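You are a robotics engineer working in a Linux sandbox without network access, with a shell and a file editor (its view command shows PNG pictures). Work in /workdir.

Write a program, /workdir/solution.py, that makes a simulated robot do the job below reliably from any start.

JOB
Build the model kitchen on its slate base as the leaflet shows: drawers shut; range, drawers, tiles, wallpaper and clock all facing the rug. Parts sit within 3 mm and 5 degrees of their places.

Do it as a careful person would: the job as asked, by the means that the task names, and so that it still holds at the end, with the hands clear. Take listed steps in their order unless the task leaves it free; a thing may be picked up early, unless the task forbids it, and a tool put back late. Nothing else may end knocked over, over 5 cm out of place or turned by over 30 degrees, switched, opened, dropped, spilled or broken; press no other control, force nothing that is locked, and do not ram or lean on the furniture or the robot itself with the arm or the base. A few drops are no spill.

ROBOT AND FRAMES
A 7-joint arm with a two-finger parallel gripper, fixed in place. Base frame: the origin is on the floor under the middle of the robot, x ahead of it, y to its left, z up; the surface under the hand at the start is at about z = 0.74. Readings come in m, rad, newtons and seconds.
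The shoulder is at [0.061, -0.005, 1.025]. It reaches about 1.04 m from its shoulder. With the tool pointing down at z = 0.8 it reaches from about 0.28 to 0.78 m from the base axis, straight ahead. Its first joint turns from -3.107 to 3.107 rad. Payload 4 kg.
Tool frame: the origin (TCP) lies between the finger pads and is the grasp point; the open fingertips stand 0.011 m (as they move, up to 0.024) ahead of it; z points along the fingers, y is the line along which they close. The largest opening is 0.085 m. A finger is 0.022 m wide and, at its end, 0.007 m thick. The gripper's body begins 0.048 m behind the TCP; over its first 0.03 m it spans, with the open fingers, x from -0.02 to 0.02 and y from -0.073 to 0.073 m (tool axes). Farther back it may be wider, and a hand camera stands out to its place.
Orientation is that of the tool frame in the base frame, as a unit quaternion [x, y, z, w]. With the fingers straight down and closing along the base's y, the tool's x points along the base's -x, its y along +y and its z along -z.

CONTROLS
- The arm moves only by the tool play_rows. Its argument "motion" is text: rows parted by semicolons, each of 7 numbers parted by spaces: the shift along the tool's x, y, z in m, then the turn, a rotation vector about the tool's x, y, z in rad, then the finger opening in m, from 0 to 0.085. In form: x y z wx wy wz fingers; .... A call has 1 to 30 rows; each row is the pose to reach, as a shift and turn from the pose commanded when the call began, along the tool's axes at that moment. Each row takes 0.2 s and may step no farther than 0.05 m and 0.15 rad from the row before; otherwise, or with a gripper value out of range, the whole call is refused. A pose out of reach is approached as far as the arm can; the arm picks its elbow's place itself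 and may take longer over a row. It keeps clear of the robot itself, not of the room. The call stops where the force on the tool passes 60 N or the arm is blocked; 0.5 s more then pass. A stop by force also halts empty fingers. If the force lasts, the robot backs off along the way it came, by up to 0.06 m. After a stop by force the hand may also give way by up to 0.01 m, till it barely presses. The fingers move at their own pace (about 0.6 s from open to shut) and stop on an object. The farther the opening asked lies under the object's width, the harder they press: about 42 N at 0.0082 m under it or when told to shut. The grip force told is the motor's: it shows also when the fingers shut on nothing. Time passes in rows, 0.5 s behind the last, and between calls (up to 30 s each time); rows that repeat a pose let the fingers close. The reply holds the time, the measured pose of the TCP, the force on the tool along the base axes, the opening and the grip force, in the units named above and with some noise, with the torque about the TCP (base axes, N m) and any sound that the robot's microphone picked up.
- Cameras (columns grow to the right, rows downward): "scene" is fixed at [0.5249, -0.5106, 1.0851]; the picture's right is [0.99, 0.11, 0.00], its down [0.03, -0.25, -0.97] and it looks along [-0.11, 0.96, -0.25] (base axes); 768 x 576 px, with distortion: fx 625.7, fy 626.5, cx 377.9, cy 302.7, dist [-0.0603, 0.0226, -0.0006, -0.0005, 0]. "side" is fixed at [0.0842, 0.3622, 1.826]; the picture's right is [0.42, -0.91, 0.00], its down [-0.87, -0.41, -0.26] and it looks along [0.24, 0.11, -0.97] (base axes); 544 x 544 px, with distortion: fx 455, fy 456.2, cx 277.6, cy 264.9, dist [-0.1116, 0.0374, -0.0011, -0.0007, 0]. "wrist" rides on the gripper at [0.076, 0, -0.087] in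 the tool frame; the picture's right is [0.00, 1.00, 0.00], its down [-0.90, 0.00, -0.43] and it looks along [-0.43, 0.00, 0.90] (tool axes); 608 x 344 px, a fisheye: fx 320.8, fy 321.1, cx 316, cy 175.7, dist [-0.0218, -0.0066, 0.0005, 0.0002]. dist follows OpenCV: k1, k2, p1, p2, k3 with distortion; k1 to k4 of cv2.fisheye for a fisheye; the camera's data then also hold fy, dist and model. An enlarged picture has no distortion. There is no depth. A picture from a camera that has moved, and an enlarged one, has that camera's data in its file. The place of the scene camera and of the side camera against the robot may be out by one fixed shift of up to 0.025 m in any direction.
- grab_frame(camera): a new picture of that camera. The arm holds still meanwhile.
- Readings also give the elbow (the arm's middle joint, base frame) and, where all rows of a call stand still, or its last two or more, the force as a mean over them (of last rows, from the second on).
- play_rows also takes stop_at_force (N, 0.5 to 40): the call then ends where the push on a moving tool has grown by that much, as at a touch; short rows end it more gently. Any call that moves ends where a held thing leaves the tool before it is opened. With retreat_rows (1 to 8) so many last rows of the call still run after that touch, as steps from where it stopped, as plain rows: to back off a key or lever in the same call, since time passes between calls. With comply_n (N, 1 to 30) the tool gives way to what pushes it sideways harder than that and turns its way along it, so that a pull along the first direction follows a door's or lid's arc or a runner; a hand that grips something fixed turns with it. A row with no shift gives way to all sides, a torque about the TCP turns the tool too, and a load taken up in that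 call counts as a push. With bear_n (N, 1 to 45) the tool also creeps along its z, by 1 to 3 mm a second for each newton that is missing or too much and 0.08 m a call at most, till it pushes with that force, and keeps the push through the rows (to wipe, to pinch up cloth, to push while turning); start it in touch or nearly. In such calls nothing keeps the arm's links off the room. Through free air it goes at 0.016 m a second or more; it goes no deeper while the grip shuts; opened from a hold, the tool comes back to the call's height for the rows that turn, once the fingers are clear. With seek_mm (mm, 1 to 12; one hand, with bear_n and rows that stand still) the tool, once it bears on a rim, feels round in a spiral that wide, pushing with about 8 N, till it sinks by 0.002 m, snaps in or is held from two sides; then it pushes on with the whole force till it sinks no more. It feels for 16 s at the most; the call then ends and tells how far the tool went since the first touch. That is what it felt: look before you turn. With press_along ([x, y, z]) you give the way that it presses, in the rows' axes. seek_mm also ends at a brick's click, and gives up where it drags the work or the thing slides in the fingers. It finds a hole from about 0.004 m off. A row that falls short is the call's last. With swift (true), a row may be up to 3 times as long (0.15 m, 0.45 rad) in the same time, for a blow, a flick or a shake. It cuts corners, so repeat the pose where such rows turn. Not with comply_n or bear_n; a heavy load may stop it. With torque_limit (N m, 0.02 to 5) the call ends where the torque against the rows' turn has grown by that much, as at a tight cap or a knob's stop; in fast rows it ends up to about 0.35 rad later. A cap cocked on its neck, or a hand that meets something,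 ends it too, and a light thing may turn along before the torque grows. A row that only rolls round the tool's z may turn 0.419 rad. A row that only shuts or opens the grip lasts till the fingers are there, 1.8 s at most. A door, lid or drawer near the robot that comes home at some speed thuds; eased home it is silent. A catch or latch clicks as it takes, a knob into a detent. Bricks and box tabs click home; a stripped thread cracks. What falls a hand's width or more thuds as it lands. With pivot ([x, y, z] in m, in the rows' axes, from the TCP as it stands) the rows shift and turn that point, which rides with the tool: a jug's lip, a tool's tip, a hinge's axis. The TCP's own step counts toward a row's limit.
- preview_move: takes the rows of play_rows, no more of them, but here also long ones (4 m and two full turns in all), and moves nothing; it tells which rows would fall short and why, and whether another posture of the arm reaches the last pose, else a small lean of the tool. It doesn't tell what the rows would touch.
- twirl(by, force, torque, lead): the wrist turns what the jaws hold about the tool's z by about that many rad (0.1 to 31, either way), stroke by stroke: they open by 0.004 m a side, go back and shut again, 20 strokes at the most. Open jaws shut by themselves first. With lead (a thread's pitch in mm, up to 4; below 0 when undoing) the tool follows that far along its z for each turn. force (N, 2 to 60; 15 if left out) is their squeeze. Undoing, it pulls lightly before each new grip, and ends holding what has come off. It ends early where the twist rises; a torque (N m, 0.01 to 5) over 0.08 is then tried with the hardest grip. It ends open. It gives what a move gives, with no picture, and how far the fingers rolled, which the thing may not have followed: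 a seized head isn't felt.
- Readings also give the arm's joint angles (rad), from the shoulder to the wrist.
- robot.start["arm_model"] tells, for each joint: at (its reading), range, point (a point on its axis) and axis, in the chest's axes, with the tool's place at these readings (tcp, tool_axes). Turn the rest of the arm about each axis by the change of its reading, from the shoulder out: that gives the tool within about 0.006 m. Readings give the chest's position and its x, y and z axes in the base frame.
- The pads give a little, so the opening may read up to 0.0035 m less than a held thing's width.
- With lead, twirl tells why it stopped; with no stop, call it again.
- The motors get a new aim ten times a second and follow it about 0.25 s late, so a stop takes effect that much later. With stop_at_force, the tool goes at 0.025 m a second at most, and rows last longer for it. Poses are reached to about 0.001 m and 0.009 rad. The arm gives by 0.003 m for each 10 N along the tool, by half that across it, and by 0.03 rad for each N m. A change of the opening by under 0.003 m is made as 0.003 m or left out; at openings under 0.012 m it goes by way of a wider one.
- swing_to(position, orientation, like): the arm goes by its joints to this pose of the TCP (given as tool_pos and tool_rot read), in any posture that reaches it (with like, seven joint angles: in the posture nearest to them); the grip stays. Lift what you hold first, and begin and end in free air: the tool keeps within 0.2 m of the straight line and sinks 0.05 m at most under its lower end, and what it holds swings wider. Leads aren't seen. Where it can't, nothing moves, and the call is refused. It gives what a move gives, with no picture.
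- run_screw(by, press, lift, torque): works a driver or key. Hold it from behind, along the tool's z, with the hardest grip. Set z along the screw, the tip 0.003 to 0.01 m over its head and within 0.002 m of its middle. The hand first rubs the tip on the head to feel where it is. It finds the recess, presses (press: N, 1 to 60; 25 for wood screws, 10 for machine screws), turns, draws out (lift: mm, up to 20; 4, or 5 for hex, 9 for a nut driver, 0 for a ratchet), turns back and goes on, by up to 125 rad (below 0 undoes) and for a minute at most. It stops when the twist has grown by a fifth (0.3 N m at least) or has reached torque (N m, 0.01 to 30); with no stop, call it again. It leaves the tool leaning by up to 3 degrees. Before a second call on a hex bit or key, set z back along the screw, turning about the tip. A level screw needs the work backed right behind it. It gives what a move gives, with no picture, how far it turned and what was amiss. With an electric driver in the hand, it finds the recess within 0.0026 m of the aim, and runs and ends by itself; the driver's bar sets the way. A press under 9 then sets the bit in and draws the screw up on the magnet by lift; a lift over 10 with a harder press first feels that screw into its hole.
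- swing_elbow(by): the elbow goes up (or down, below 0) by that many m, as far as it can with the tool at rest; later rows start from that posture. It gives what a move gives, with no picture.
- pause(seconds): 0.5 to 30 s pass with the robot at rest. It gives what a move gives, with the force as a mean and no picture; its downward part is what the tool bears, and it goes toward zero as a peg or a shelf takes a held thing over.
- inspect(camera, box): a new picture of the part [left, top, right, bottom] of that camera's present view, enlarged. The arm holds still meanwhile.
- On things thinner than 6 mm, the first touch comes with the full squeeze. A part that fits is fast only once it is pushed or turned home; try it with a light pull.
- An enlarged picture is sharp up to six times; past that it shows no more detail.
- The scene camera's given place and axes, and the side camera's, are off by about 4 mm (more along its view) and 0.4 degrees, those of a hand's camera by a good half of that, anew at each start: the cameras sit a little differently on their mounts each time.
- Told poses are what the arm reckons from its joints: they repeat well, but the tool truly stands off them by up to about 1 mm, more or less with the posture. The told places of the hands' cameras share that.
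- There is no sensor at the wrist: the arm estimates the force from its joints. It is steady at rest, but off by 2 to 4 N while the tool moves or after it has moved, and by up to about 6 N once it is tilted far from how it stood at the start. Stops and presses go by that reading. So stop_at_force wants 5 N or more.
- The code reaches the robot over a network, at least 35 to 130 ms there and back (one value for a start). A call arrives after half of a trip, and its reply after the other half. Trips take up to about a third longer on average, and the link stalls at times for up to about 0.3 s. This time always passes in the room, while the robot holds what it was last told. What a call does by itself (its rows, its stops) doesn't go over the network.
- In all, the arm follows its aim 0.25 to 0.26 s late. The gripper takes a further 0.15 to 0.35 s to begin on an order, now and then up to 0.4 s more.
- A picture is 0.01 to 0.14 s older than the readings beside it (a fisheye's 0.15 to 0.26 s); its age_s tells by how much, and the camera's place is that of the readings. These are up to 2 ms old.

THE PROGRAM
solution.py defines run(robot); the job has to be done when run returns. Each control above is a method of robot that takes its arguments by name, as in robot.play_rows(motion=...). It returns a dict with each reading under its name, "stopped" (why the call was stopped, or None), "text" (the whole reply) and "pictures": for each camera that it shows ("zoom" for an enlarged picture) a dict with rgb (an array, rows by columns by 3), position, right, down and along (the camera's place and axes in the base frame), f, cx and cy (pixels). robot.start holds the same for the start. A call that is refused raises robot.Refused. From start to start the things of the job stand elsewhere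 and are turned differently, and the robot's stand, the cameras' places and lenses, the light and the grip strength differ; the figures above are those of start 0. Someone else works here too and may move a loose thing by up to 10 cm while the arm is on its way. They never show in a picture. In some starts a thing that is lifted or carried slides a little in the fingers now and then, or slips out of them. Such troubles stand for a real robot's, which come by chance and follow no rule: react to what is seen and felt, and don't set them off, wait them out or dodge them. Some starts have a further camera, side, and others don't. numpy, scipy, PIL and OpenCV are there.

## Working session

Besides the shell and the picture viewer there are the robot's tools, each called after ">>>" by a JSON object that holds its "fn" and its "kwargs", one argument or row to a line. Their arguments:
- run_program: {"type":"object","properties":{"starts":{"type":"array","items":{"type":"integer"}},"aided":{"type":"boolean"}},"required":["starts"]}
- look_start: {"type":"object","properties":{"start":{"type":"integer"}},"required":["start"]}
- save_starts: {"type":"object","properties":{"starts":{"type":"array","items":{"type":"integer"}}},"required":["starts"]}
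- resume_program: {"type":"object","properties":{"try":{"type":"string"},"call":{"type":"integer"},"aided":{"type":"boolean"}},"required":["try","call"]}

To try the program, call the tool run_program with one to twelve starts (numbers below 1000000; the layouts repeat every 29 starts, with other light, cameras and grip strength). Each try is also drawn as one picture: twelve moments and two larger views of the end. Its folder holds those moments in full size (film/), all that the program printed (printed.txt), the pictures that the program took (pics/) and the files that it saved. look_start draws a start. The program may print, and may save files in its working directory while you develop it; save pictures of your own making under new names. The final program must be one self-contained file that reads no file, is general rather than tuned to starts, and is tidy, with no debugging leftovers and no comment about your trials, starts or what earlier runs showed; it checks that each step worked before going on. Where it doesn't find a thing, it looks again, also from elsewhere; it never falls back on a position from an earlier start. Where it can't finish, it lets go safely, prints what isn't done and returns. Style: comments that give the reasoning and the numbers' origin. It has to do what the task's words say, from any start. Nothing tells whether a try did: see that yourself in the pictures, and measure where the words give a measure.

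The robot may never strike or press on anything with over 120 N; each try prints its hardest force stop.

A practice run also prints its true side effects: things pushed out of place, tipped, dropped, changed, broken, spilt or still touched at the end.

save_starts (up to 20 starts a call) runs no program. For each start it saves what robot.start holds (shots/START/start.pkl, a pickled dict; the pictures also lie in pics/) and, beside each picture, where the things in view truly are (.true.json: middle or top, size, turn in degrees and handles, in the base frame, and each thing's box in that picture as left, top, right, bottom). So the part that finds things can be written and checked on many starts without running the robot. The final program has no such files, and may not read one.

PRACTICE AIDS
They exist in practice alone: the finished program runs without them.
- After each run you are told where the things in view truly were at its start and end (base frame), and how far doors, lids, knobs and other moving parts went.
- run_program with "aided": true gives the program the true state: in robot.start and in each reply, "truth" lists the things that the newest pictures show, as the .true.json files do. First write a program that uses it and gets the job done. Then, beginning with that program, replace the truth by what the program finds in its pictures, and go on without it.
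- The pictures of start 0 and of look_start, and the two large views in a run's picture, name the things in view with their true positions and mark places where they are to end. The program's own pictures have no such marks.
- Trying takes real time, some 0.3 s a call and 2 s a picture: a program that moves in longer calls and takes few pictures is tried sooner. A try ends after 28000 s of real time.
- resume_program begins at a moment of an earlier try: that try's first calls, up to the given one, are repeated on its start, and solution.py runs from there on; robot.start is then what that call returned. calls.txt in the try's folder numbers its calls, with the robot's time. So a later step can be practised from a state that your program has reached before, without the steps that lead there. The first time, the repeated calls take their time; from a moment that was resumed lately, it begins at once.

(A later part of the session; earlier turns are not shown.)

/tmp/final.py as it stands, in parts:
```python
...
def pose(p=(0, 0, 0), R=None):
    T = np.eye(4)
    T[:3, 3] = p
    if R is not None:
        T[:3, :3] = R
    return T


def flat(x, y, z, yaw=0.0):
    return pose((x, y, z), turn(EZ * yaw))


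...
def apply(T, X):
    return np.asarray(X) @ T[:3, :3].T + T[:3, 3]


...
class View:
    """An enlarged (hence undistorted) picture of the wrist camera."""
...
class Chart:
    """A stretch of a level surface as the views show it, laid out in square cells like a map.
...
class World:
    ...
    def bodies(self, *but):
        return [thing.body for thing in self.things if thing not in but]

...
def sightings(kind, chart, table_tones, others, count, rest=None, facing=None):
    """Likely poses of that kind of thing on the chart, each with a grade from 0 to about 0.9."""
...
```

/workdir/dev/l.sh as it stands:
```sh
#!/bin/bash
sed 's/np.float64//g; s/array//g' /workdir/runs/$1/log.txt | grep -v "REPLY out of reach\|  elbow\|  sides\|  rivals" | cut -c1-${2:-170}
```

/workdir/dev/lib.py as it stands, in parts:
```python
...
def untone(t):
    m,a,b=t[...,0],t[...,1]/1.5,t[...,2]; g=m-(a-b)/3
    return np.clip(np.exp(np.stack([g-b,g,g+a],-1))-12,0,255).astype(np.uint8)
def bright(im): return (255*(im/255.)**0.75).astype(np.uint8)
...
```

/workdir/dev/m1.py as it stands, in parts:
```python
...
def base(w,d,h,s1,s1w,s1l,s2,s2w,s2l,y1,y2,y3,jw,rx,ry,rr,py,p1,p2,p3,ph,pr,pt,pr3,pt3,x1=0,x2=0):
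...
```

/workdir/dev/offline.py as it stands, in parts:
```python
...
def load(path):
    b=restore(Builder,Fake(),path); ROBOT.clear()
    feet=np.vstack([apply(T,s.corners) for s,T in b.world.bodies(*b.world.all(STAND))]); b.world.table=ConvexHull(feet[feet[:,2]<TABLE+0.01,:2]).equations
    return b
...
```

View /workdir/shots/22/pics/000_scene.png

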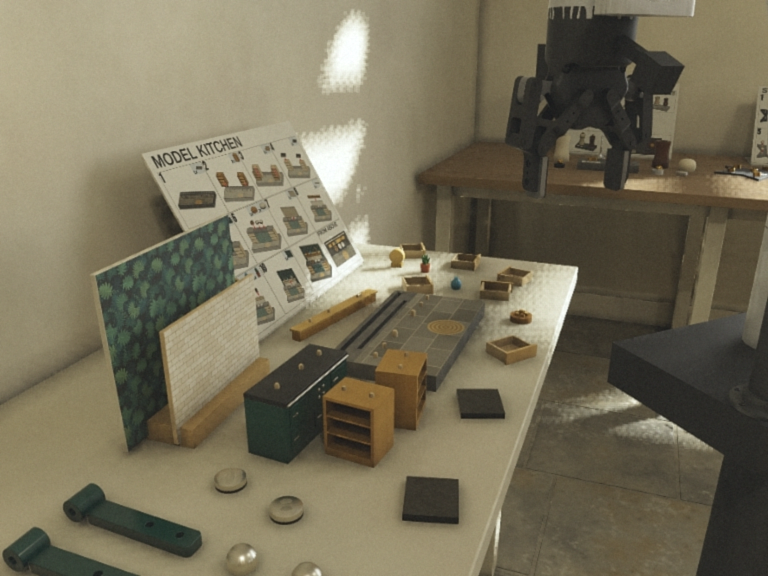

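```bash
cd /workdir; cat dev/lib.py; cat dev/offline.py; cat dev/head.py; sed -n '/^class Chart/,/^def calibrate/p' src/c_view.py
```

```text
import sys,pickle,glob,time,json,os,traceback
SAVED=[]; NOTE=[]; KNOWN={'time_s','tool_pos','tool_rot','wrist_force','ft_torque','opening','grasp_force','joint angles','elbow','chest position','chest axes','text','pictures','stopped','arm_model','truth','mean force',"joints allow a turn about the tool's z of"}
log=print
for _f in sorted(glob.glob('/workdir/src/[a-z]_*.py')): exec(compile(open(_f).read(),_f,'exec'))
sys.path.insert(0,'/workdir/dev')
from mont import mont
np.set_printoptions(precision=2,suppress=True,linewidth=180)
def loadrun(d,M=None):
    L=pickle.load(open(d+'/log.pkl','rb')); M=np.eye(4) if M is None else M; V=[]
    for l in L['pics']: v=View(l['pic'],M,l['opening']); v.tag=l['tag']; V.append(v)
    return L,V
def untone(t):
    m,a,b=t[...,0],t[...,1]/1.5,t[...,2]; g=m-(a-b)/3
    return np.clip(np.exp(np.stack([g-b,g,g+a],-1))-12,0,255).astype(np.uint8)
def bright(im): return (255*(im/255.)**0.75).astype(np.uint8)
def draw(v,items,crop=True,size=608,m=20,dot=14):
    lo=np.zeros(2); hi=v.size*1.
    if crop:
        us=np.vstack([v.project(apply(T,s.corners)) for s,T in items]); lo=np.maximum(us.min(0)-m,0); hi=np.minimum(us.max(0)+m,v.size)
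    k=size/max(max(hi-lo),10)
    im=bright(cv2.warpAffine(v.rgb[...,::-1],np.array([[k,0,-k*lo[0]],[0,k,-k*lo[1]]]),(size,size),flags=cv2.INTER_CUBIC)).copy()
    for n,(s,T) in enumerate(items):
        i=v.outline(s,T,items[:n]+items[n+1:])
        for u in (v.project(apply(T,s.p[i]))-lo)*k: cv2.circle(im,(int(u[0]*16),int(u[1]*16)),dot,(0,0,255),-1,cv2.LINE_AA,4)
    return im
def truth(s):
    th={}
    for f in glob.glob(f'/workdir/shots/{s%29}/pics/*.true.json'):
        for t in json.load(open(f))['things']: th[(t['name'],*t['centre'])]=t
    return list(th.values())
def loadlog(r):
    r=r if 'start' in r else r.replace('_','_start'); L=pickle.load(open(f'/workdir/runs/{r}/log.pkl','rb')); L['dir']=f'/workdir/runs/{r}'; return L
def viewof(L,i):
    l=L['pics'][i]; p=dict(l['pic'])
    key=lambda q:tuple(np.round(np.r_[q['position'],q['along'],q['f'],q.get('age_s',0)],4))
    if p['rgb'] is None:
        if 'files' not in L: L['files']={key(json.load(open(f))):f[:-4]+'png' for f in glob.glob(L['dir']+'/pics/*_zoom.json')}
        p['rgb']=cv2.imread(L['files'][key(p)])[...,::-1].copy()
    v=View(p,L['M'],l['opening']); v.rgb=p['rgb']; return v
exec(open('/workdir/dev/head.py').read().replace("START=int(os.getcwd().split('start')[-1]); LOG=open('log.txt','w')","START=0; LOG=sys.stdout"))
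class Fake:
    Refused=Exception; start=None
def load(path):
    b=restore(Builder,Fake(),path); ROBOT.clear()
    feet=np.vstack([apply(T,s.corners) for s,T in b.world.bodies(*b.world.all(STAND))]); b.world.table=ConvexHull(feet[feet[:,2]<TABLE+0.01,:2]).equations
    return b
def fill(b,n):
    "pretend place n is built"
    p=PLACES[n]; t=next(t for t in b.world.all(p.kind) if t.place is None); t.T=b.base.T@p.T; t.place=n
exec(open('/workdir/dev/lib.py').read())
START=int(os.getcwd().split('start')[-1]); LOG=open('log.txt','w'); ROBOT=[]
def log(*a):
    print(f"[{ROBOT[0].arm.reply['time_s']:.0f}]" if ROBOT else '',*a,file=LOG,flush=True)
def dump(b):
    pickle.dump(dict(pics=SAVED,M=b.arm.mount,B=b.base and b.base.T,things=[(t.kind.name,t.T,t.place) for t in b.world.things],fences=b.world.fences,tones=b.table_tones),open('log.pkl','wb'))
NAME={'model unit carcass':CARCASS,'model drawer':DRAWER,'model worktop':WORKTOP,'model range':RANGE,'model scone board':SCONES,'model hotplate lid':LID,'model tile panel':TILES,'model wallpaper wall':WALL}
def compare(b):
    out=[]
    for t in truth(START):
        k=NAME[t['name']]; c=np.array(t['centre'][:2]); m=min(b.world.all(k),key=lambda x:np.linalg.norm(x.centre[:2]-c),default=None)
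        if m is None: out.append(k.name[:4]+' MISSING'); continue
        d=np.linalg.norm(m.centre[:2]-c)/MM; a=wrap((yaw_of(m.T)-t['yaw']*DEG)*k.turns)/max(k.turns,1)/DEG
        if d>2.5 or abs(a)>2: out.append(f"{k.name[:4]} {d:.1f}mm {a:.0f}deg")
    log('COMPARE',out)
class Counted:
    """counts calls so that checkpoints can be resumed"""
    def __init__(s,r,n=0): s.r=r; s.n=n; s.start=r.start; s.Refused=r.Refused
    def __getattr__(s,k):
        f=getattr(s.r,k)
        def g(**kw):
            s.n+=1; return f(**kw)
        return g
KINDS={k.name:k for k in list(globals().values()) if isinstance(k,Kind)}
def checkpoint(b,name):
    a=b.arm; th=b.world.things
    st=dict(n=b.robot.n,things=[(t.kind.name,{k:v for k,v in t.__dict__.items() if k not in('kind','shape','support')},th.index(t.support) if getattr(t,'support',None) else None) for t in th],fences=b.world.fences,table=b.world.table,
            arm={k:getattr(a,k) for k in('lens','mount','offset','aim','grip','reply')},start=b.robot.start,
            b={k:v for k,v in b.__dict__.items() if k not in('robot','arm','world','base','held','trace','reserved','lost')})
    pickle.dump(st,open(f'cp_{name}.pkl','wb')); log('CHECKPOINT',name,b.robot.n)
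def restore(cls,robot,path):
    st=pickle.load(open('/workdir/runs/'+path,'rb')); r=Counted(robot,st['n']); r.start=st['start']; b=cls(r); ROBOT.append(b)
    b.arm.__dict__.update(st['arm']); b.arm.note(st['arm']['reply']); b.__dict__.update(st['b']); b.world.fences=st['fences']; b.world.table=st.get('table',st['b'].get('table'))
    for n,d,_ in st['things']:
        t=b.world.add(KINDS.get(n) or Kind("scene camera", Shape([box(-80, 80, -80, 80, -350, 80)], step=20)),None); t.__dict__.update(d)
    for t,(_,_,k) in zip(b.world.things,st['things']):
        if k is not None: t.support=b.world.things[k]
    b.base=b.world.all(BASE)[0]
    return b
def snap(b,name,X,half=0.16,cam='scene'):
    p=b.robot.start['pictures'][cam]; d=X-p['position']; z=d@p['along']
    u=np.array([d@p['right'],d@p['down']])/z*p['f']+[p['cx'],p['cy']]; s=half/z*p['f']; W=np.array(p['rgb'].shape[1::-1])
    u=np.clip(u,s,W-s); r=b.robot.inspect(camera=cam,box=[int(v) for v in (*(u-s),*(u+s))])
    cv2.imwrite(f'my_{name}.png',r['pictures']['zoom']['rgb'][...,::-1])
def wobble(b,thing,place,width):
    T0=b.arm.aim; tg=b.base.T@place.T; side=np.sign((inv(tg)@T0)[0,0])
    def top():
        v=b.arm.picture(apply(b.arm.tool,(0.03,0,0.0)),0.035); X=np.array([[side*thing.shape.hi[0]-side*0.012,0,thing.shape.hi[2] if thing.kind in IN_RACK else 0.0173]])
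        sh=thing.shape.weighted((np.abs(thing.shape.p[:,2]-X[0,2])<1e-4).astype(int))
        f=max((refine(sh,tg@flat(0,y*MM,0),[v],(1,0.7,0.5),(0.1*MM,MM,0,0,0,0.003)) for y in np.arange(-5,5.1,1)),key=lambda f:f.share)
        return round((inv(tg)@f.T)[1,3]/MM,2),round(f.share,2)
    log('WOBBLE first',top(),'hand',apply(inv(tg),b.arm.tool[:3,3])[1]/MM)
    for off in (0,1.2,-1.2,2.2,-2.2,0):
        b.arm.set_grip(width-2*MM)
        b.move([moved(T0,tg[:3,1]*(off+2)*MM),moved(T0,tg[:3,1]*off*MM)] if off==0 else [moved(T0,tg[:3,1]*off*MM)],pressing=True) if 0 else b.move([moved(T0,tg[:3,1]*off*MM)],pressing=True)
        a=top(); b.arm.set_grip(width+14*MM); c=top(); b.arm.pause(3); log('WOBBLE',off,'held',a,'free',c,'later',top())
_log=log; TROUBLES=[0]
def log(*a):
    _log(*a); TROUBLES[0]+=bool(a) and a[0]=='TROUBLE'
    if ROBOT and a and (a[0]=='TROUBLE' or str(a[0]).startswith('hunt')) and (ROBOT[0].arm.reply['time_s']>LIMIT[0] or TROUBLES[0]>LIMIT[1] or 'nowhere' in str(a[1:])): raise SystemError('dev abort')
LIMIT=[4500,12]
class Chart:
    """A stretch of a level surface as the views show it, laid out in square cells like a map.

    An edge is sharp only in the layer at its own height; in the others the views disagree on it.
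    """

    def __init__(self, views, corner, size, others=(), cell=1.5 * MM):
        self.views, self.corner, self.cell, self.layers = views, corner, cell, {}
        self.size = np.array(size)
        j, i = np.meshgrid(*(np.arange(fft.next_fast_len(int(s / cell))) for s in size))
        self.X = apply(corner, np.stack([j, i, 0 * i], -1) * cell)
        self.masks = [view.uncovered(others) for view in views]
        self.tones, count = np.zeros(self.X.shape, np.float32), np.zeros((*i.shape, 1))
        for tones, mask in self.flattened(2 * LAYER):
            self.tones += tones * mask[..., None]
            count += mask[..., None]
        self.tones /= np.maximum(count, 1)
        self.seen = count[..., 0] > 0

    def flattened(self, height):
        """Each view's tones in the plane at that height over the surface, and where it sees that plane."""
        corners = self.X[(0, 0, 1), (0, 1, 0)] + EZ * height
        for view, uncovered in zip(self.views, self.masks):
            origin, along, across = apply(inv(view.camera), corners)
            K = np.array([[view.f, 0, view.centre[0]], [0, view.f, view.centre[1]], [0, 0, 1]])
            H = K @ np.c_[along - origin, across - origin, origin]
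            shrink = np.clip(self.cell * view.f / abs(view.eye[2] - corners[0, 2]), 1, 8)
            tones, mask = (cv2.warpPerspective(image, H, self.X.shape[1::-1], flags=cv2.INTER_LINEAR | cv2.WARP_INVERSE_MAP)
                           for image in (cv2.GaussianBlur(view.packed * TONE_STEP, (0, 0), 0.3 * shrink), uncovered))
            yield tones, (mask > 252) & ((self.X + EZ * height - view.eye) @ view.camera[:3, 2] > 0)

    def layer(self, height):
        """The spectrum of the edge directions at that height."""
        if height not in self.layers:
            edges, count = np.zeros((*self.X.shape[:2], 2), np.float32), np.zeros(self.X.shape[:2])
            for tones, mask in self.flattened(height):
                x, y, w, h = cv2.boundingRect(mask.astype(np.uint8))
                if w * h:
                    part = slice(y, y + h), slice(x, x + w)
                    edges[part] += edge_field(tones[part], 1.0, 1.6) * mask[part][..., None]
                    count += mask
            self.layers[height] = fft.fft2(((edges @ [1, 1j]) / np.maximum(count, 1)).astype(np.complex64))
        return self.layers[height]

    def covers(self, X, beyond=0.0):
        Y = apply(inv(self.corner), X)[..., :2]
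        return ((Y > -beyond) & (Y < self.size + beyond)).all()

    def candidates(self, shape, rest, sweep, handicap):
        """Scores and places of a shape that rests like that, turned by up to `sweep`; the best first."""
        p, span, up = apply(rest, shape.p), shape.span @ rest[:3, :3].T, rest[2, :3]
        i = ((shape.n1 @ up > 0.01) != (shape.n2 @ up > 0.01)) | (shape.bright.any(1) & (shape.n1 @ up > 0.3))
        i &= shape.sharp & ~shape.hides(shape.p, 10 * up) & (np.hypot(span[:, 0], span[:, 1]) > 0.1 * MM)
        p, span, level = p[i, :2] @ [1, 1j] / self.cell, span[i, :2] @ [1, 1j], np.round(p[i, 2] / LAYER)
        levels = [k for k in np.unique(level) if np.abs(span[level == k]).sum() > 0.12 * np.abs(span).sum()] or [np.median(level)]
        weights = -span ** 2 / np.abs(span) / np.abs(span[np.isin(level, levels)]).sum()  # the normal's angle, doubled
        best, best_yaw = np.full(self.X.shape[:2], -1.0), np.zeros(self.X.shape[:2])
        for yaw in np.arange(0, sweep + 1e-9, np.clip(1.4 / np.abs(p).max(), 1.5 * DEG, 10 * DEG)):
            spun, spectrum = np.exp(1j * (yaw - yaw_of(self.corner))), 0
            for k in levels:
                template, at = np.zeros(best.shape, np.complex64), np.round(p[level == k] * spun)
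                np.add.at(template, (at.imag.astype(int) % len(best), at.real.astype(int) % best.shape[1]), weights[level == k] * spun ** 2)
                spectrum = spectrum + self.layer(k * LAYER) * fft.fft2(template).conj()
            score = fft.ifft2(spectrum).real
            best_yaw[score > best] = yaw
            best = np.maximum(best, score)
        apart_cells = 2 * int(15 * MM / self.cell) + 1
        rank = best - handicap
        i, j = np.nonzero((rank == cv2.dilate(rank, np.ones((apart_cells, apart_cells)))) & (best > 0.25))
        order = np.argsort(-rank[i, j])[:200]
        return [(best[k], flat(*self.X[k], best_yaw[k])) for k in zip(i[order], j[order])]


def calibrate(shape, T, views):
```

```bash
cd /workdir; ls runs/048_start22/pics | head -8; cat runs/048_start22/pics/$(ls runs/048_start22/pics | grep zoom.json | head -1); sed -n 1,12p runs/048_start22/calls.txt | cut -c1-150; sed -n '/^class View/,/def project/p' src/c_view.py; sed -n '/def picture/,/^$/p' src/b_arm.py
```

```text
000_scene.json
000_scene.png
000_side.json
000_side.png
000_wrist.json
000_wrist.png
008_zoom.json
008_zoom.png
{"position": [0.6729, 0.248, 1.1179], "right": [0.3727, -0.9279, 0.0003], "down": [-0.8152, -0.3273, 0.478], "along": [-0.4434, -0.1784, -0.8784], "f": 440.9, "cx": 301.5, "cy": 312.3, "age_s": 0.166}1 1.3 s play_rows
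2 6.1 s swing_to
3 8.0 s play_rows
4 10.5 s play_rows
5 11.6 s pause
6 11.8 s inspect
7 14.2 s play_rows
8 15.8 s play_rows
9 16.9 s pause
10 17.0 s inspect
11 18.7 s play_rows
12 20.3 s play_rows
class View:
    """An enlarged (hence undistorted) picture of the wrist camera."""

    def __init__(self, picture, mount, opening):
        self.told = pose(picture["position"], np.array([picture[k] for k in ("right", "down", "along")]).T)
        self.told[:3, :3] = turn(turn_of(self.told))
        self.mount, self.opening, self.tool = mount, opening, self.told @ inv(CAMERA)
        self.blockers = [(hand_shape(round(opening / MM))[1], self.tool)]
        self.f, self.centre = picture["f"], np.array([picture["cx"], picture["cy"]])
        self.picture = {**picture, "rgb": None}  # DEV
        self.size = np.array(picture["rgb"].shape[1::-1])
        # Logarithms make an edge's strength independent of the light; the two colour
        # differences count double as shadows hardly show in them.
        r, g, b = cv2.split(np.log(cv2.GaussianBlur(picture["rgb"].astype(np.float32), (0, 0), 0.7) + 12))
        self.packed = np.rint(cv2.merge([(r + g + b) / 3, 1.5 * (r - g), 1.0 * (g - b)]) / TONE_STEP).astype(np.int16)

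    @property
    def camera(self):
        return self.told @ self.mount

    @property
    def eye(self):
        return self.camera[:3, 3]

    def project(self, X):
    def picture(self, X=None, half=1.0):
        """An enlarged picture of what lies within `half` (m) of the point X, or of the middle."""
        self.pause()  # the picture is 0.2 s old, and the arm takes a while over its last millimetre
        size = np.array(self.lens["rgb"].shape[1::-1])
        middle, span = size / 2, size[1] / 2
        if X is not None:
            far = np.linalg.norm(X - apply(self.tool, CAMERA[:3, 3]))
            span = np.clip(self.lens["f"] * np.arctan(half / far), size[1] / 10, span)
            middle = np.clip(self.pixel(X), span, size - span)
        reply = self.robot.inspect(camera="wrist", box=[int(round(v)) for v in (*(middle - span), *(middle + span))])
        view = View(reply["pictures"]["zoom"], self.mount, self.opening)
        SAVED.append(dict(tag=self.tag, pic=view.picture, opening=self.opening))  # DEV
        # Poses are counted as the camera's places are, so that what is seen can be aimed at.
        shift = view.tool[:3, 3] - self.tool[:3, 3]
        self.offset, self.aim, self.tool = self.offset + shift, moved(self.aim, shift), view.tool
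        return view
```

```bash
cd /workdir; cat > dev/stk.py <<'EOF'
exec(open('/workdir/dev/offline.py').read())
def stock(run):
    b=load(run+'/cp_stock.pkl'); n=b.robot.n
    k=sum(1 for l in open(f'/workdir/runs/{run}/calls.txt') if int(l.split()[0])<=n and 'inspect' in l)
    V=[]
    for f in sorted(glob.glob(f'/workdir/runs/{run}/pics/*_zoom.json'),key=lambda f:int(f.split('/')[-1].split('_')[0]))[:k]:
        p={a:np.array(x) for a,x in json.load(open(f)).items()}; p['f']=float(p['f']); p['rgb']=cv2.imread(f[:-4]+'png')[...,::-1].copy()
        v=View(p,b.arm.mount,0.085); v.rgb=p['rgb']; V.append(v)
    return b,V
EOF
cat > /tmp/s1.py <<'EOF'
exec(open('/workdir/dev/stk.py').read())
b,V=stock('048_start22'); print(len(V)); B=pose((*b.base.T[:2,3],TABLE),b.base.T[:3,:3])
area = B @ flat(-0.6, -0.21, 0), (1.14, 0.62)
wide=[v for v in V if v.f<500][:40]; print(len(wide))
ch=Chart(wide,*area,b.world.bodies())
for cols in ([(-0.14, 0.23, 0.38)],[(-0.14, 0.23, 0.38), (-0.95, -0.08, -0.13)]):
    CLOCK.colours=np.array(cols)
    print([(round(g,2),(apply(inv(B),T[:3,3])[:2]/MM).round()) for g,T in sightings(CLOCK,ch,b.table_tones,b.world.bodies(),8)])
cv2.imwrite('/workdir/view/a.png',bright(untone(ch.tones))[::-1])
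EOF
python3 /tmp/s1.py
```

```text
111
40
[(np.float64(0.5), array([315., 136.])), (np.float64(0.32), array([317., 408.])), (np.float64(0.29), array([472., 312.])), (np.float64(0.26), array([488., 315.])), (np.float64(0.25), array([450., 310.])), (np.float64(0.23), array([315., -61.])), (np.float64(0.2), array([356.,  46.])), (np.float64(0.16), array([-585.,   54.]))]
[(np.float64(0.47), array([317., 408.])), (np.float64(0.4), array([347., 408.])), (np.float64(0.36), array([-585.,  -36.])), (np.float64(0.36), array([-585.,   54.])), (np.float64(0.35), array([-585.,  -63.])), (np.float64(0.35), array([-590.,  149.])), (np.float64(0.34), array([450., 310.])), (np.float64(0.32), array([537., 252.]))]
```

View /workdir/view/a.png

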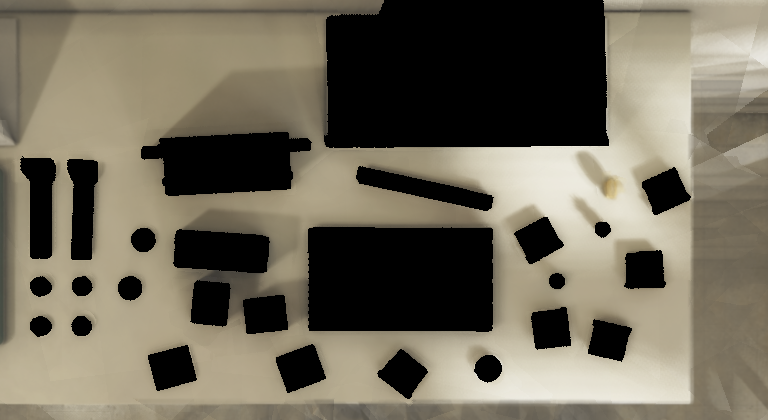

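```bash
cd /workdir; dev/l.sh 048_start25 140 | awk '/=== 16 plant/{p=1} p' | grep -v "  fit#\|low way" | head -120
```

```text
[2338] === 16 plant
[2371] plan plant 0.2 [ 0.    0.   31.37] [ 0.  0. -1.] 0.039 0.031
[2384]   gripped 18.5 19.0 36.3 [ 0.41 -0.9  -1.18]
[2402]   held#353 0.52
[2402] SLID 0.82 [ 0.21  0.03 -1.98] [-0.01  0.78  0.  ]
[2406]   held#355 0.82
[2409]   held#357 0.83
[2413]   feel [0. 0. 0.] [-0.19  0.14 -0.16] [ 0.56 -0.38 -0.93]
[2418] BUILT 16 plant [ 0.48 -0.2   3.13] 0.0
[2418] CHECKPOINT 16 1948
[2418] === 17 vase
[2437] plan vase 0.53 [ 0.    0.   26.18] [ 0.  0. -1.] 0.0388 0.0308
[2452]   gripped 18.8 18.8 31.8 [-0.13 -0.28 -2.63]
[2464]   held#367 0.78
[2468]   held#369 0.76
[2471]   held#371 0.76
[2475]   feel [0. 0. 0.] [0.52 0.43 1.74] [-0.65 -1.59  0.84]
[2481] TROUBLE the vase did not stay where it was put
[2543] hunt#378 vase 0.50 -> -0.07 [-15.36  35.53 137.57] up [-0.   -0.96  0.27]
[2564] hunt#381 vase 0.29 -> 0.11 [-108.59   48.61  133.18] up [ 0.   -0.98  0.22]
[2586] hunt#384 vase 0.27 -> 0.06 [46.95  7.32 90.79] up [ 0.   -1.   -0.04]
[2682]   doubt 0.63
[2682] hunt#391 vase 0.62 -> 0.70 [ 12.91 184.26 -12.73] up [ 0.   -0.98 -0.19]
[2682] === 17 vase
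[2693] stage vase 0.66 [0.   0.94 0.34] 0 [ 0.   -0.98 -0.19] [ 0.   -1.   -0.04]
[2710]   gripped 18.5 18.8 34.4 [-0.6  -1.14 -0.35]
[2723]   held#403 0.78
[2725]   held#404 0.79
[2728]   lowered [-0.05 -0.55  0.27] [ 1.47 -0.2  -0.33]
[2749] plan vase 1.63 [  0.   -19.76  24.02] [ 0.    0.87 -0.5 ] 0.0388 0.0308
[2765]   gripped 9.2 18.8 0.5 [ 0.08 -0.26 -0.62]
[2765] TROUBLE the vase is not in the fingers
[2842]   doubt 0.52
[2842] hunt#415 vase 0.50 -> 0.51 [232.16 -66.51 -13.6 ] up [-0.   -0.99 -0.12]
[2866] hunt#421 vase 0.27 -> 0.00 [219.02  49.15 -12.87] up [ 0.   -1.   -0.04]
[2910] hunt#428 vase 0.29 -> 0.11 [ 216.65 -278.13   -8.44] up [-0.   -0.92  0.4 ]
[3078] hunt#453 vase 0.28 -> 0.15 [-338.7  -208.74   -9.93] up [ 0.   -0.58  0.81]
[3078] === 17 vase
[3106] stage vase 0.06 [0.   1.   0.09] 0 [-0.   -0.99 -0.12] [ 0.   -1.   -0.04]
[3124]   gripped 18.8 18.8 28.9 [ 0.53 -0.58 -1.67]
[3130]   held#462 0.83
[3132]   held#463 0.81
[3135]   lowered [ 0.2   0.09 -0.01] [-0.78 -0.16 -0.76]
[3156] plan vase 1.6 [  0.   -19.77  24.04] [ 0.    0.87 -0.5 ] 0.0388 0.0308
[3170]   gripped 18.5 18.8 33.7 [-0.09  1.21 -1.27]
[3191]   held#472 0.75
[3194]   held#474 0.78
[3195]   rival 0.71 0.78 [-4.37  4.38 -0.  ]
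[3198]   held#476 0.77
[3202]   feel [0. 0. 0.] [-0.99  0.22  1.98] [-0.4  -1.5   2.25]
[3207] TROUBLE the vase did not stay where it was put
[3263] hunt#483 vase 0.50 -> 0.26 [-24.62  33.69 142.91] up [-0.   -0.34  0.94]
[3302]   doubt 0.56
[3302] hunt#486 vase 0.49 -> 0.51 [-42.99  36.88 131.84] up [-0.   -0.97 -0.24]
[3374] hunt#496 vase 0.31 -> 0.34 [215.8   52.32 -12.87] up [-0.   -1.   -0.04]
[3394] hunt#499 vase 0.29 -> 0.07 [114.78  45.85  84.5 ] up [-0.   -1.   -0.04]
[3576] hunt#524 vase 0.40 -> 0.17 [  55.8  -216.78  -11.9 ] up [-0.   -0.38  0.93]
[3608] hunt#527 vase 0.38 -> 0.06 [ 366.93 -211.76  -12.87] up [-0.   -1.   -0.04]
[3646] hunt#530 vase 0.34 -> 0.39 [-540.24   46.14    0.07] up [-0.   -1.   -0.04]
[3668] hunt#533 vase 0.29 -> 0.09 [-536.21   -6.21    4.19] up [-0.   -0.88 -0.47]
[3867]   model#545 0.69 1967 [-1.41  0.21  0.  ] -0.1
[3867]   model#545 0.76 1409 [ 0.67 -0.83 -0.  ] 0.0
[3867]   model#545 0.74 2391 [-2.82  0.26  0.  ] -0.0
[3867]   model#545 0.76 2352 [0.13 0.14 0.  ] -0.0
[3867]   model#545 0.71 1601 [-3.01  0.52  0.  ] -0.1
[3867]   model#545 0.76 2029 [0.25 0.13 0.  ] -0.2
[3867]   model#545 0.58 791 [-1.53  1.86  0.  ] -0.5
[3867]   model#545 0.80 1131 [0.2  1.07 0.  ] 0.2
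[3867]   model#545 0.68 1441 [-3.66  0.65 -0.  ] 0.1
[3867]   model#545 0.73 740 [-0.06  1.79  0.  ] 0.3
[3867]   audit 16 plant 0.39 174 [-1.54 -4.2   3.03] [-1.36  0.17  0.21] best 0.60 [ 1.53 -1.79  3.05] [-1.29  0.24  0.21]
[3867] AUDIT loose plant
[3867]   audit 15 mante 0.62 3944 [-0.62 -3.82  2.6 ] [-0.41  0.36  0.35] best 0.60 [ 1.54 -4.1   2.73] [-1.29  0.31  0.29]
[3867]   audit 13 hotpl 0.72 1063 [-0.38 -0.24  0.28] [0.87 0.11 0.29] best 0.72 [-0.35 -0.19  0.  ] [0.   0.   0.29]
[3867]   audit 12 hotpl 0.73 1083 [-0.5  -0.22  0.15] [0.83 0.21 0.29] best 0.72 [-0.47 -0.31  0.  ] [0.   0.   0.29]
[3867]   audit 11 scone 0.73 923 [-0.58 -0.62  0.67] [0.14 0.2  0.29] best 0.73 [-0.6  -0.62  0.75] [0.37 0.3  0.29]
[3867]   audit 9 workt 0.74 1364 [-1.58 -0.31  0.95] [-0.07  0.24  0.41] best 0.75 [-1.59 -0.32  0.98] [-0.09  0.27  0.47]
[3867]   audit 8 workt 0.73 1512 [-0.4  -0.61  0.31] [ 0.31 -0.19 -0.21] best 0.73 [-0.39 -0.62  0.33] [ 0.33 -0.21 -0.23]
[3867]   audit 7 drawe 0.86 613 [-1.11 -0.68  0.43] [-1.3  -0.17  0.28] best 0.70 [-1.21  0.03  0.  ] [ 0.  -0.   0.6]
[3867]   audit 6 drawe 0.84 583 [-1.23 -0.24  0.38] [-0.73 -0.22  0.01] best 0.75 [-1.25  0.23  0.  ] [-0.   -0.    0.13]
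[3867]   audit 5 drawe 0.85 575 [-0.54 -0.29  0.09] [-1.3  -0.31 -0.08] best 0.70 [-0.53  0.16  0.  ] [-0.   -0.    0.22]
[3867]   audit 4 drawe 0.80 602 [ 0.01 -0.41 -1.14] [-1.46 -0.02  0.12] best 0.72 [ 0.31 -0.58  0.  ] [-0.   -0.    0.04]
[3867]   audit 3 drawe 0.71 582 [-0.29 -0.86 -0.67] [-1.15  0.19  0.61] best 0.80 [ 0.03 -0.77  0.  ] [-0.   -0.    0.35]
[3867]   audit 2 drawe 0.82 565 [-0.04 -0.77 -0.6 ] [-0.9   0.12  0.45] best 0.77 [ 0.12 -0.72  0.  ] [-0.   -0.    0.41]
[3867] === 16 plant
[3920] plan plant 1.01 [ 0.    0.   31.37] [ 0.  0. -1.] 0.039 0.031
[3939]   gripped 18.8 19.0 35.9 [ 1.16 -0.4  -1.65]
[3940]   rival 0.60 0.80 [-2.28  2.84  0.01]
[3944]   held#552 0.90
[3945]   rival 0.36 0.84 [0.83 0.95 0.03]
[3947]   held#554 0.91
[3950]   held#556 0.93
[3954]   feel [0. 0. 0.] [-0.27  0.17 -0.22] [ 0.16 -0.21 -2.84]
[3959] BUILT 16 plant [-1.46 -1.38  3.08] -0.0
[3959] CHECKPOINT 16 2812
[3959] === 17 vase
[3968] stage vase 0.99 [0.07 0.96 0.26] -4 [-0.   -0.97 -0.24] [ 0.   -1.   -0.04]
[3985]   gripped 18.8 18.8 30.6 [ 0.61  0.77 -1.67]
[4001]   held#566 0.85
[4003]   held#567 0.86
[4006]   lowered [0.38 0.51 1.69] [-1.16  0.03 -0.66]
[4026] plan vase 1.63 [  0.   -19.74  24.02] [ 0.    0.87 -0.5 ] 0.0388 0.0308
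[4042]   gripped 18.5 18.8 33.0 [ 0.23 -2.09 -3.05]
[4066]   held#576 0.64
[4069]   held#578 0.58
[4073]   held#580 0.63
[4076]   feel [0. 0. 0.] [-0.74 -0.6  -0.38] [ 0.01 -2.27 -3.72]
[4081] TROUBLE the vase did not stay where it was put
[4158]   doubt 0.51
[4158] hunt#587 vase 0.54 -> 0.57 [-46.88  41.1  131.46] up [-0.   -0.99 -0.15]
[4190]   doubt 0.46
[4190] hunt#593 vase 0.50 -> 0.42 [-41.09  42.35 133.61] up [-0.   -1.   -0.04]
[4190] === 17 vase
[4195] stage vase 1.66 [-0.21  0.96  0.17] 12 [ 0.   -0.99 -0.15] [ 0.   -1.   -0.04]
[4219]   gripped 19.1 18.8 33.4 [-1.51 -0.5  -3.45]
[4234]   held#605 0.78
[4236]   held#606 0.75
[4238]   lowered [0.1  0.23 0.54] [-0.99 -0.32 -2.26]
[4258] plan vase 1.64 [  0.   -19.77  24.03] [ 0.    0.87 -0.5 ] 0.0388 0.0308
[4274]   REPLY stopped in row 1 the held thing left the tool; the commanded pose is now the measured one
```

```bash
cd /workdir; cat src/i_hand.py
```

```text
# ---------------------------------------------------------------- taking and setting down

SQUEEZE = 9 * MM  # under a part's width; gives the hardest grip
TOUCH = 8.0  # N; the estimate of the force wanders by 4 N while the arm moves
SEEN = 0.5  # share of its edges that must show of a thing; chance gives up to 0.45
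LIFT = EZ * 0.01
GRAZE = 1.5 * MM  # the hand's shape is drawn about that much too large
NUDGING_PRESS = 2 * MM  # by which the arm is sprung: about 3.5 N
CLOSE_FIT = (2.5, 2, 1.5, 1, 0.8, 0.8)


class Lost(Trouble):
    """A thing is not where it was thought to be."""

    def __init__(self, thing, how, fallen=False):
        super().__init__(f"the {thing.kind.name} {how}")
        self.thing, self.fallen = thing, fallen


def traced(shape, T, view, others):
    """A copy of the shape with just those edges that this picture shows, exactly where it shows them.

    Fitted to a later picture, it tells how the thing has moved free of the model's own errors.
    """
    i, _, normal, offset, weight, _ = view.match(shape, T, 0.8 * MM, others)
    trace = copy.copy(shape)
    trace.p, trace.sharp, trace.planes = shape.p.copy(), np.zeros(len(shape.p), bool), []
    trace.p[i] += (normal * offset[:, None]) @ T[:3, :3]
    trace.sharp[i] = weight > 0.3
    return trace


def pad_slack(hold, shift, twist):
    """Slack (see refine) of a held thing, which can only slide and turn between the pads."""
    axis = np.abs(hold[1, :3])
    return np.r_[shift * np.sqrt(np.maximum(1 - axis ** 2, 0)) + 0.2 * MM * axis, twist * axis + 0.002]


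class Handler(Scout):
    """Takes things, carries them and sets them down, checking each step with the wrist camera."""

    def __init__(self, robot):
        super().__init__(robot)
        self.trace = None  # the held thing's edges as they were last seen
        self.reserved = []  # shapes, with their poses, that nothing may be put aside into
        self.way_back = []  # the poses by which the hand came in among the things

    def picture(self, X, half):
        view = self.arm.picture(X, half)
        if self.held:
            view.blockers.append((self.held.shape, view.tool @ self.hold))
        return view

    def view_of(self, thing, margin=0.012):
        return self.picture(thing.centre, min(thing.shape.radius + margin, 0.12))

    def on_base(self, thing):
        return cv2.intersectConvexConvex(*(footprint(apply(T, shape.corners)) for shape, T in (thing.body, self.base.body)))[0] > 0

    def fits_hand(self, poses, opening, *but):
        return all(joints(T) is not None for T in poses) and self.world.clearance([(hand(opening), T) for T in poses], 0.004, but) > 2.5 * MM

    def fit(self, thing, views, T=None, reaches=CLOSE_FIT):
        """Measures a thing whose height is known. A panel stands in a slot, where it can lean."""
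        if not views:
            raise Trouble(f"no view of the {thing.kind.name}")
        T = thing.T if T is None else T
        slack, others = level_slack(T, 3 * MM, 0.06 * (thing.kind.turns != ROUND or abs(T[2, 2]) < 0.9)), self.world.bodies(thing)
        # A fit that is poor may have caught on the wrong side of a thin wall, so it is begun from beside that too.
        rivals = [moved(T, T[:3, axis] * [1, 1, 0] * side * 2.5 * MM) for axis in np.argsort(np.abs(T[2, :3]))[:2] for side in (1, -1)]
        if thing.kind in IN_RACK:
            most = 2 if self.on_base(thing) else 4  # degrees, by the play of the slots
            slack, rivals = (2 * MM, 0.5 * MM, 0, 0.01, 0, 0.005), [T @ spin(EX * (lean * DEG - T[2, 1])) for lean in range(-most, most + 1)]
        fit = refine(thing.shape, T, views, reaches, slack, others, blur=BLUR)
        if fit.share < 0.75 or thing.kind in IN_RACK:
            rival = max((refine(thing.shape, U, views, reaches, slack, others, blur=BLUR) for U in rivals), key=lambda fit: fit.share)
            log(f"  rival {fit.share:.2f} {rival.share:.2f}", (rival.T - fit.T)[:3, 3] / MM) if rival.share > fit.share + 0.06 and thing.kind not in IN_RACK else None  # DEV
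            fit = rival if rival.share > fit.share + 0.06 * (thing.kind not in IN_RACK) else fit
        log(f"  fit#{len(SAVED) - 1} {thing.kind.name} {fit.share:.2f} {fit.length / MM:.0f}", (fit.T[:3, 3] - T[:3, 3]) / MM, f"{yaw_of(fit.T @ inv(T)) / DEG:.1f}", f"lean {fit.T[2, 1] / DEG:.2f}" if thing.kind in IN_RACK else "")  # DEV
        SAVED[-1].setdefault("fits", []).append((thing.kind.name, fit.T))  # DEV
        return fit

    def marked(self, thing, T, views):
        """The share of the thing's front and back marks that show as they should at that pose."""
        share = refine(thing.kind.marks, T, views, (0.8,), level_slack(T, 0.2 * MM, 0), self.world.bodies(thing)).share
        log(f"  marks {share:.2f}") if thing.kind.turns == 1 else None  # DEV
        return share

    def study(self, thing):
        """Measures a loose thing and its neighbours from two sides, which also tells its front from its back."""
        shape, front = thing.shape, -thing.T[:3, 1] if thing.kind.turns == 1 else np.cross(EZ, unit(thing.centre - SHOULDER))
        self.arm.tag = "study"  # DEV
        views = self.looks((around(thing.centre, shape.radius / 2), 0.17 + shape.radius, EZ + side * front, shape.radius + 0.04, [thing])
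                           for side in (0.6, -0.6))
        poses = [thing.T] + [about(thing.centre, EZ * np.pi) @ thing.T] * (thing.kind.turns == 1)
        fits = [self.fit(thing, views, T, (4, 3) + CLOSE_FIT) for T in poses]
        fit = max(fits, key=lambda fit: self.marked(thing, fit.T, views) + fit.share)
        if fit.share < SEEN:
            raise Lost(thing, "has been moved", thing.doubtful)
        thing.T, thing.doubtful = fit.T, False
        for other in self.world.things:
            if other is not thing and other.kind in STOCK and other.place is None and np.linalg.norm(other.centre - thing.centre) < 0.11:
                fit = self.fit(other, views)
                if fit.share > 0.65 and fit.length > 5 * other.shape.radius:
                    other.T = fit.T

    def enter(self, T, **options):
        """A straight move in among the things, noted so that it can be undone."""
        self.way_back.append(self.arm.aim)
        self.move([T], **options)

    def back_out(self):
        while self.way_back:
            self.move([self.way_back.pop()], stride=0.02)

    def reach_for(self, thing, plan):
        """Brings the open fingers round the thing, looking at it again from each step on the way."""
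        G, thing.T, views = plan.grasp.G, plan.source, []
        self.arm.tag = "take"  # DEV
        self.arm.grip = plan.opening
        self.go(moved(thing.T @ G, STRAIGHT_UP[-1]))
        above = apply(thing.T, thing.shape.corners)[:, 2].max() + 8 * MM - lowest([(hand(plan.opening), thing.T @ G)])
        for height in (min(above, 0.055), 0, None):
            views.append(self.view_of(thing))
            last = self.fit(thing, views[-1:])
            if last.share < SEEN or apart(last.T, thing.T)[0] > 3 * MM:
                raise Lost(thing, "has been moved")
            thing.T = self.fit(thing, views).T
            if height is not None:
                self.enter(moved(thing.T @ G, EZ * height), **({} if height else {"stop_at_force": TOUCH}))

    def take(self, thing, plan):
        grasp = plan.grasp
        self.reach_for(thing, plan)
        self.arm.set_grip(grasp.width - SQUEEZE)
        log("  gripped", round(self.arm.opening / MM, 1), grasp.width / MM, self.arm.reply["grasp_force"], self.arm.force)  # DEV
        if not -3.5 * MM < self.arm.opening - grasp.width < 3.5 * MM + 0.04 * abs(grasp.skew):
            raise Lost(thing, "is not in the fingers", True)
        hold = inv(aligned(grasp).G)
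        if not grasp.skew:  # it still stands on the table, which fixes its height and tilt; the pads have centred it
            view = self.view_of(thing)
            closing = view.tool[:3, 1] * [1, 1, 0]
            fit = self.fit(thing, [view], moved(thing.T, closing * ((view.tool - thing.T @ grasp.G)[:3, 3] @ closing)))
            if fit.share < SEEN:
                raise Lost(thing, "has tipped in the fingers", True)
            hold = inv(view.tool) @ fit.T
        self.world.things.remove(thing)
        self.held, self.hold, self.width, self.way_back, self.trace = thing, hold, grasp.width, [], None
        # A drawer whose back is still in a carcass would lift that too.
        hooks = [other for other in self.world.all(CARCASS)
                 if thing.kind is DRAWER and gap(thing.shape, moved(thing.T, 2 * LIFT), *other.body, 0) < -MM]
        for carcass in hooks[:1]:
            inside = apply(inv(carcass.T) @ thing.T, thing.shape.corners)[:, 1].max() - carcass.shape.lo[1]
            log("  unhook", inside / MM)  # DEV
            self.move([moved(self.arm.aim, -carcass.T[:3, 1] * (inside + 0.012))], stride=0.005)
        on_pegs = lowest([thing.body]) > TABLE + 5 * MM
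        self.move([moved(self.arm.aim, LIFT * (1 + abs(grasp.skew) + on_pegs))])
        if grasp.skew or hooks:
            view = self.held_view()
            self.hold = self.seek_hold(thing.shape, view, hold, (-8, -4, 0, 4), 0.04).T
        self.trace = traced(thing.shape, view.tool @ self.hold, view, self.world.bodies())

    def held_view(self):
        shape = self.held.shape
        view = self.arm.picture(apply(self.arm.tool @ self.hold, shape.middle), min(shape.radius + 0.012, 0.12))
        if not self.holding():
            raise Trouble(f"the {self.held.kind.name} has slipped out of the fingers")
        return view

    def seek_hold(self, shape, view, hold, slides, rocking=0.0):
        """The best fit in the tool frame, after sliding by about one of `slides` (mm) and turning either way."""
        twists = spaced(15 * DEG, min(5 * DEG, 4 * MM / shape.radius))
        tries = [moved(spin(EY * twist) @ hold, EZ * slide * MM) for slide in slides for twist in twists[np.argsort(np.abs(twists))]]
        slack, others = pad_slack(hold, 2 * MM, 0.04) + rocking * np.r_[0.02 * np.abs(hold[1, :3]), np.abs(hold[0, :3])], self.world.bodies()
        fit = max((refine(shape, view.tool @ T, [view], (2, 1.5, 1, 0.6, 0.4, 0.4), slack, others) for T in tries), key=lambda fit: fit.share)
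        SAVED[-1].setdefault("fits", []).append((self.held.kind.name, fit.T))  # DEV
        return fit._replace(T=inv(view.tool) @ fit.T)

    def check_hold(self):
        """Notices whether the held thing has slid in the fingers, and by how much."""
        view = self.held_view()
        still = refine(self.trace, view.tool @ self.hold, [view], (0.4,), pad_slack(self.hold, 0.1 * MM, 0.001), self.world.bodies())
        log(f"  held#{len(SAVED) - 1} {still.share:.2f}")  # DEV
        if still.share < 0.6:
            slid = self.seek_hold(self.trace, view, self.hold, np.arange(-5, 13, 2.5))
            if slid.share > max(still.share + 0.15, 0.6):
                D = slid.T @ inv(self.hold)  # DEV
                log(f"SLID {slid.share:.2f}", D[:3, 3] / MM, turn_of(D) / DEG)  # DEV
                self.hold = slid.T
            elif still.share < 0.45:
                self.trace, self.hold = None, moved(self.hold, EZ * 0.01)  # it may hang lower than it did
                raise Trouble(f"the {self.held.kind.name} does not show in the fingers")

    def steer(self, T, **options):
        """Moves the held thing to that pose, counting from where it is measured to be."""
        now = self.arm.tool @ self.hold
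        small = apart(now, T)[1] < 0.008  # the arm would leave out such a turn
        aim = moved(self.arm.aim, T[:3, 3] - now[:3, 3]) if small else T @ inv(self.hold)
        self.mind_hand(aim)
        self.enter(aim, **options)

    def mind_hand(self, T):
        """A part that has slid in the fingers can call for a pose of the hand that was not planned for."""
        body = [(hand(self.arm.opening), T)]
        if min(lowest(body) - TABLE, self.world.clearance(body, 0)) < -GRAZE:
            raise Trouble(f"the {self.held.kind.name} sits too badly in the fingers")

    def square_up(self, T):
        """Steers to that pose with the last half degree put right too, by turning farther off and back."""
        for _ in range(2):
            w = turn_of(inv(T) @ self.arm.tool @ self.hold) * [1, 0, 1]
            if np.linalg.norm(w) > 0.004:
                self.steer(T @ spin(unit(w) * 0.025))
            self.steer(T)

    def error(self, T):
        """How far the held thing is from that pose."""
        return (self.arm.tool @ self.hold)[:3, 3] - T[:3, 3]

    def feel_in(self, T, depth, offsets):
        """Lowers the held thing to T, `depth` under the rim of its socket; if it stands on that, it hops to the next offset.

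        The arm is soft, so it presses with 15 N at most.
        """
        up = self.arm.aim
        down = moved(up, -self.error(T) - EZ * 0.5 * MM)
        self.mind_hand(moved(down, EZ * depth / 3))
        self.way_back.append(up)
        for k, offset in enumerate(offsets):
            hop = [moved(up, offsets[k - 1]), moved(up, offset)] if k else []
            self.move(hop + [moved(down, offset)], stride=0.004, pressing=True)
            self.arm.pause()
            log("  feel", offset / MM, self.error(T) @ T[:3, :3] / MM, self.arm.force)  # DEV
            if self.error(T)[2] < depth / 2:
                return
        raise Trouble(f"the {self.held.kind.name} does not go into its place")

    def release(self, opening):
        thing, self.held = self.held, None
        thing.T = self.arm.tool @ self.hold
        self.world.things.append(thing)
        self.arm.set_grip(opening)

    def rise(self, thing):
        """Lifts the open hand off the thing; returns views of it from on the way."""
        views, self.way_back = [], []
        for height in (0.035, 0.05):
            self.move([moved(self.arm.aim, EZ * height)])
            views.append(self.view_of(thing))
        return views

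    def withdraw(self, thing, T):
        """Takes the hand away, and measures how the thing has come to rest."""
        fit = self.fit(thing, self.rise(thing), T, (4, 3) + CLOSE_FIT)
        if fit.share < SEEN:
            raise Lost(thing, "did not stay where it was put", True)
        thing.T = fit.T

    def set_down(self, T, opening):
        thing = self.held
        self.arm.tag = "stage"  # DEV
        self.go(moved(T @ inv(self.hold), EZ * 0.025))
        for height in (0.012, 0.005):
            self.check_hold()
            self.steer(moved(T, EZ * height))
        self.steer(T, pressing=True, stride=0.005)
        self.arm.pause()
        log("  lowered", self.error(T) / MM, self.arm.force)  # DEV
        self.release(opening)
        self.withdraw(thing, T)

    def let_down(self, T):
        """Lowers the hand from that pose until it, or what it holds, touches the table, and lets go."""
        thing, opening = self.held, min(self.arm.opening + 0.012, WIDE_OPEN)
        log("let down", thing.kind.name)  # DEV
        self.go(T)
        down = lowest([(hand(opening), T), (hand(self.arm.opening), T)]) - TABLE - TIP_CLEARANCE
        self.arm.follow([moved(T, EZ * -down)], 0.002, stop_at_force=TOUCH)
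        self.release(opening)
        self.way_back = []
        self.move([moved(self.arm.aim, EZ * 0.06)])
        raise Lost(thing, "has been let down as it hung", True)

    def free_spots(self, thing, rest):
        """Places on the table with room for the thing, the roomiest and handiest first; its front faces the robot."""
        found = []
        for x, y in itertools.product(np.arange(-0.4, 0.4, 0.02), np.arange(-0.16, 0.2, 0.02)):
            X = apply(self.base.T, (x, y, -BASE_HEIGHT))
            T = flat(*X, polar(pose(X))[0] - np.pi / 2) @ rest
            if self.world.inland(apply(T, thing.shape.corners)).min() > 0:
                room = self.world.clearance([(thing.shape, T)], 0.04, [thing])
                if room > 8 * MM and all(gap(thing.shape, T, *body, 0.02) >= 0.02 for body in self.reserved):
                    room += 0.4 * gap(thing.shape, T, *self.base.body, 0.08)  # the hand works round the base
                    found.append((abs(polar(T)[1] - 0.52) + 0.2 * np.linalg.norm(X - thing.centre) - 10 * room, T))
        spots = []
        for _, T in sorted(found, key=lambda entry: entry[0]):
            if len(spots) < 5 and all(apart(T, other)[0] > 0.05 for other in spots):
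                spots.append(T)
        return spots

    def nudge(self, thing):
        """Drags a thing that leaves the fingers no room into the open, by pressing their shut tips on its top."""
        def room(shift, rise, limit):
            return self.world.clearance([(thing.shape, moved(thing.T, shift + EZ * rise))], limit, [thing])

        shifts = [turn(EZ * a) @ EX * 0.035 for a in self.world.random.uniform(0, 1) + np.arange(12) * np.pi / 6]
        blocked = min(room(0, 3 * MM, 3 * MM), 0) - 1.5 * MM
        shifts = [shift for shift in shifts if all(room(s * shift, 3 * MM, 3 * MM) > blocked for s in (0.2, 0.4, 0.7, 1))]
        shifts.sort(key=lambda shift: -room(shift / 2, 0.015, 0.015) - room(shift, 0.015, 0.015) - min(self.world.inland(thing.centre + shift), 0.05))
        top = np.r_[thing.centre[:2], apply(thing.T, thing.shape.corners)[:, 2].max() + 6 * MM]
        for shift, k in itertools.product(shifts[:4], np.argsort(np.hypot(GAZES[:, 3], GAZES[:, 4]))[:700]):
            R = turn(EZ * polar(thing.T)[0]) @ GAZE_AXES[k]
            T = pose(top - R[:, 2] * fingertip(0), R)
            if joints(T) is None or self.world.clearance([(hand(0), T)], 3 * MM, [thing]) < 2 * MM:
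                continue
            while (space := gap(hand(0), T, *thing.body, 0.01)) > 0.2 * MM and lowest([(hand(0), T)]) > TABLE:
                T = moved(T, EZ * -space)
            T = moved(T, EZ * -NUDGING_PRESS)
            way = [moved(T, d) for d in (EZ * 0.05, EZ * 0.015, 0, shift / 2, shift, shift + EZ * 0.05)]
            hands = [(hand(0), U) for U in way]
            if all(joints(U) is not None for U in way) and lowest(hands) > TABLE + MM and self.world.clearance(hands, 2 * MM, [thing]) > 1.2 * MM:
                log("nudge", thing.kind.name, shift / MM, R[:, 2])  # DEV
                self.arm.grip = 0.0
                self.go(way[0])
                self.move(way[1:2])
                self.move(way[2:5], stride=0.004, pressing=True)
                self.move(way[5:])
                thing.T = moved(thing.T, shift)
                raise Lost(thing, "has been nudged", True)
        raise Trouble(f"no way to take the {thing.kind.name}")

    def put_aside(self):
        """Sets the held thing down on the table: the right way up if that can be done, else as it hangs in the fingers."""
        thing, grasp = self.held, Grasp(0, inv(self.hold), None, self.arm.opening, (), 0)
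        thing.T, yaws = self.arm.tool @ self.hold, np.array([0, 1, -1, 2, -2, 3, -3, 4]) * np.pi / 4
        rest = max(thing.kind.rests, key=lambda rest: rest[2, :3] @ thing.T[2, :3] + 0.5 * rest[2, 2])
        spots = self.free_spots(thing, rest)
        for spot in spots if self.trace else ():
            poses = [about(spot[:3, 3], EZ * yaw) @ spot for yaw in yaws]
            poses = [T for T in poses if self.world.clearance([(thing.shape, T)], 0.01) > 5 * MM]
            _, T, opening = easiest(self.world, thing, poses, grasp, grasp.width + np.array([0.012, 0.006]), STRAIGHT_UP)
            if T is not None:
                return self.set_down(T, opening)
        for yaw, spot in itertools.product(yaws, spots):
            T = about(spot[:3, 3], EZ * yaw) @ moved(self.arm.tool, spot[:3, 3] - thing.centre)
            T = moved(T, EZ * (TABLE - lowest(self.load_at(T))))
            bodies = [body for rise in (0, 0.03, 0.06) for body in self.load_at(moved(T, EZ * rise))]
            if strain(T) + strain(moved(T, EZ * 0.06)) < np.inf and self.world.clearance(bodies, 0.012) > 0.01:
                return self.let_down(moved(T, EZ * 0.02))
        raise Trouble(f"no room to set the {thing.kind.name} down")
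```

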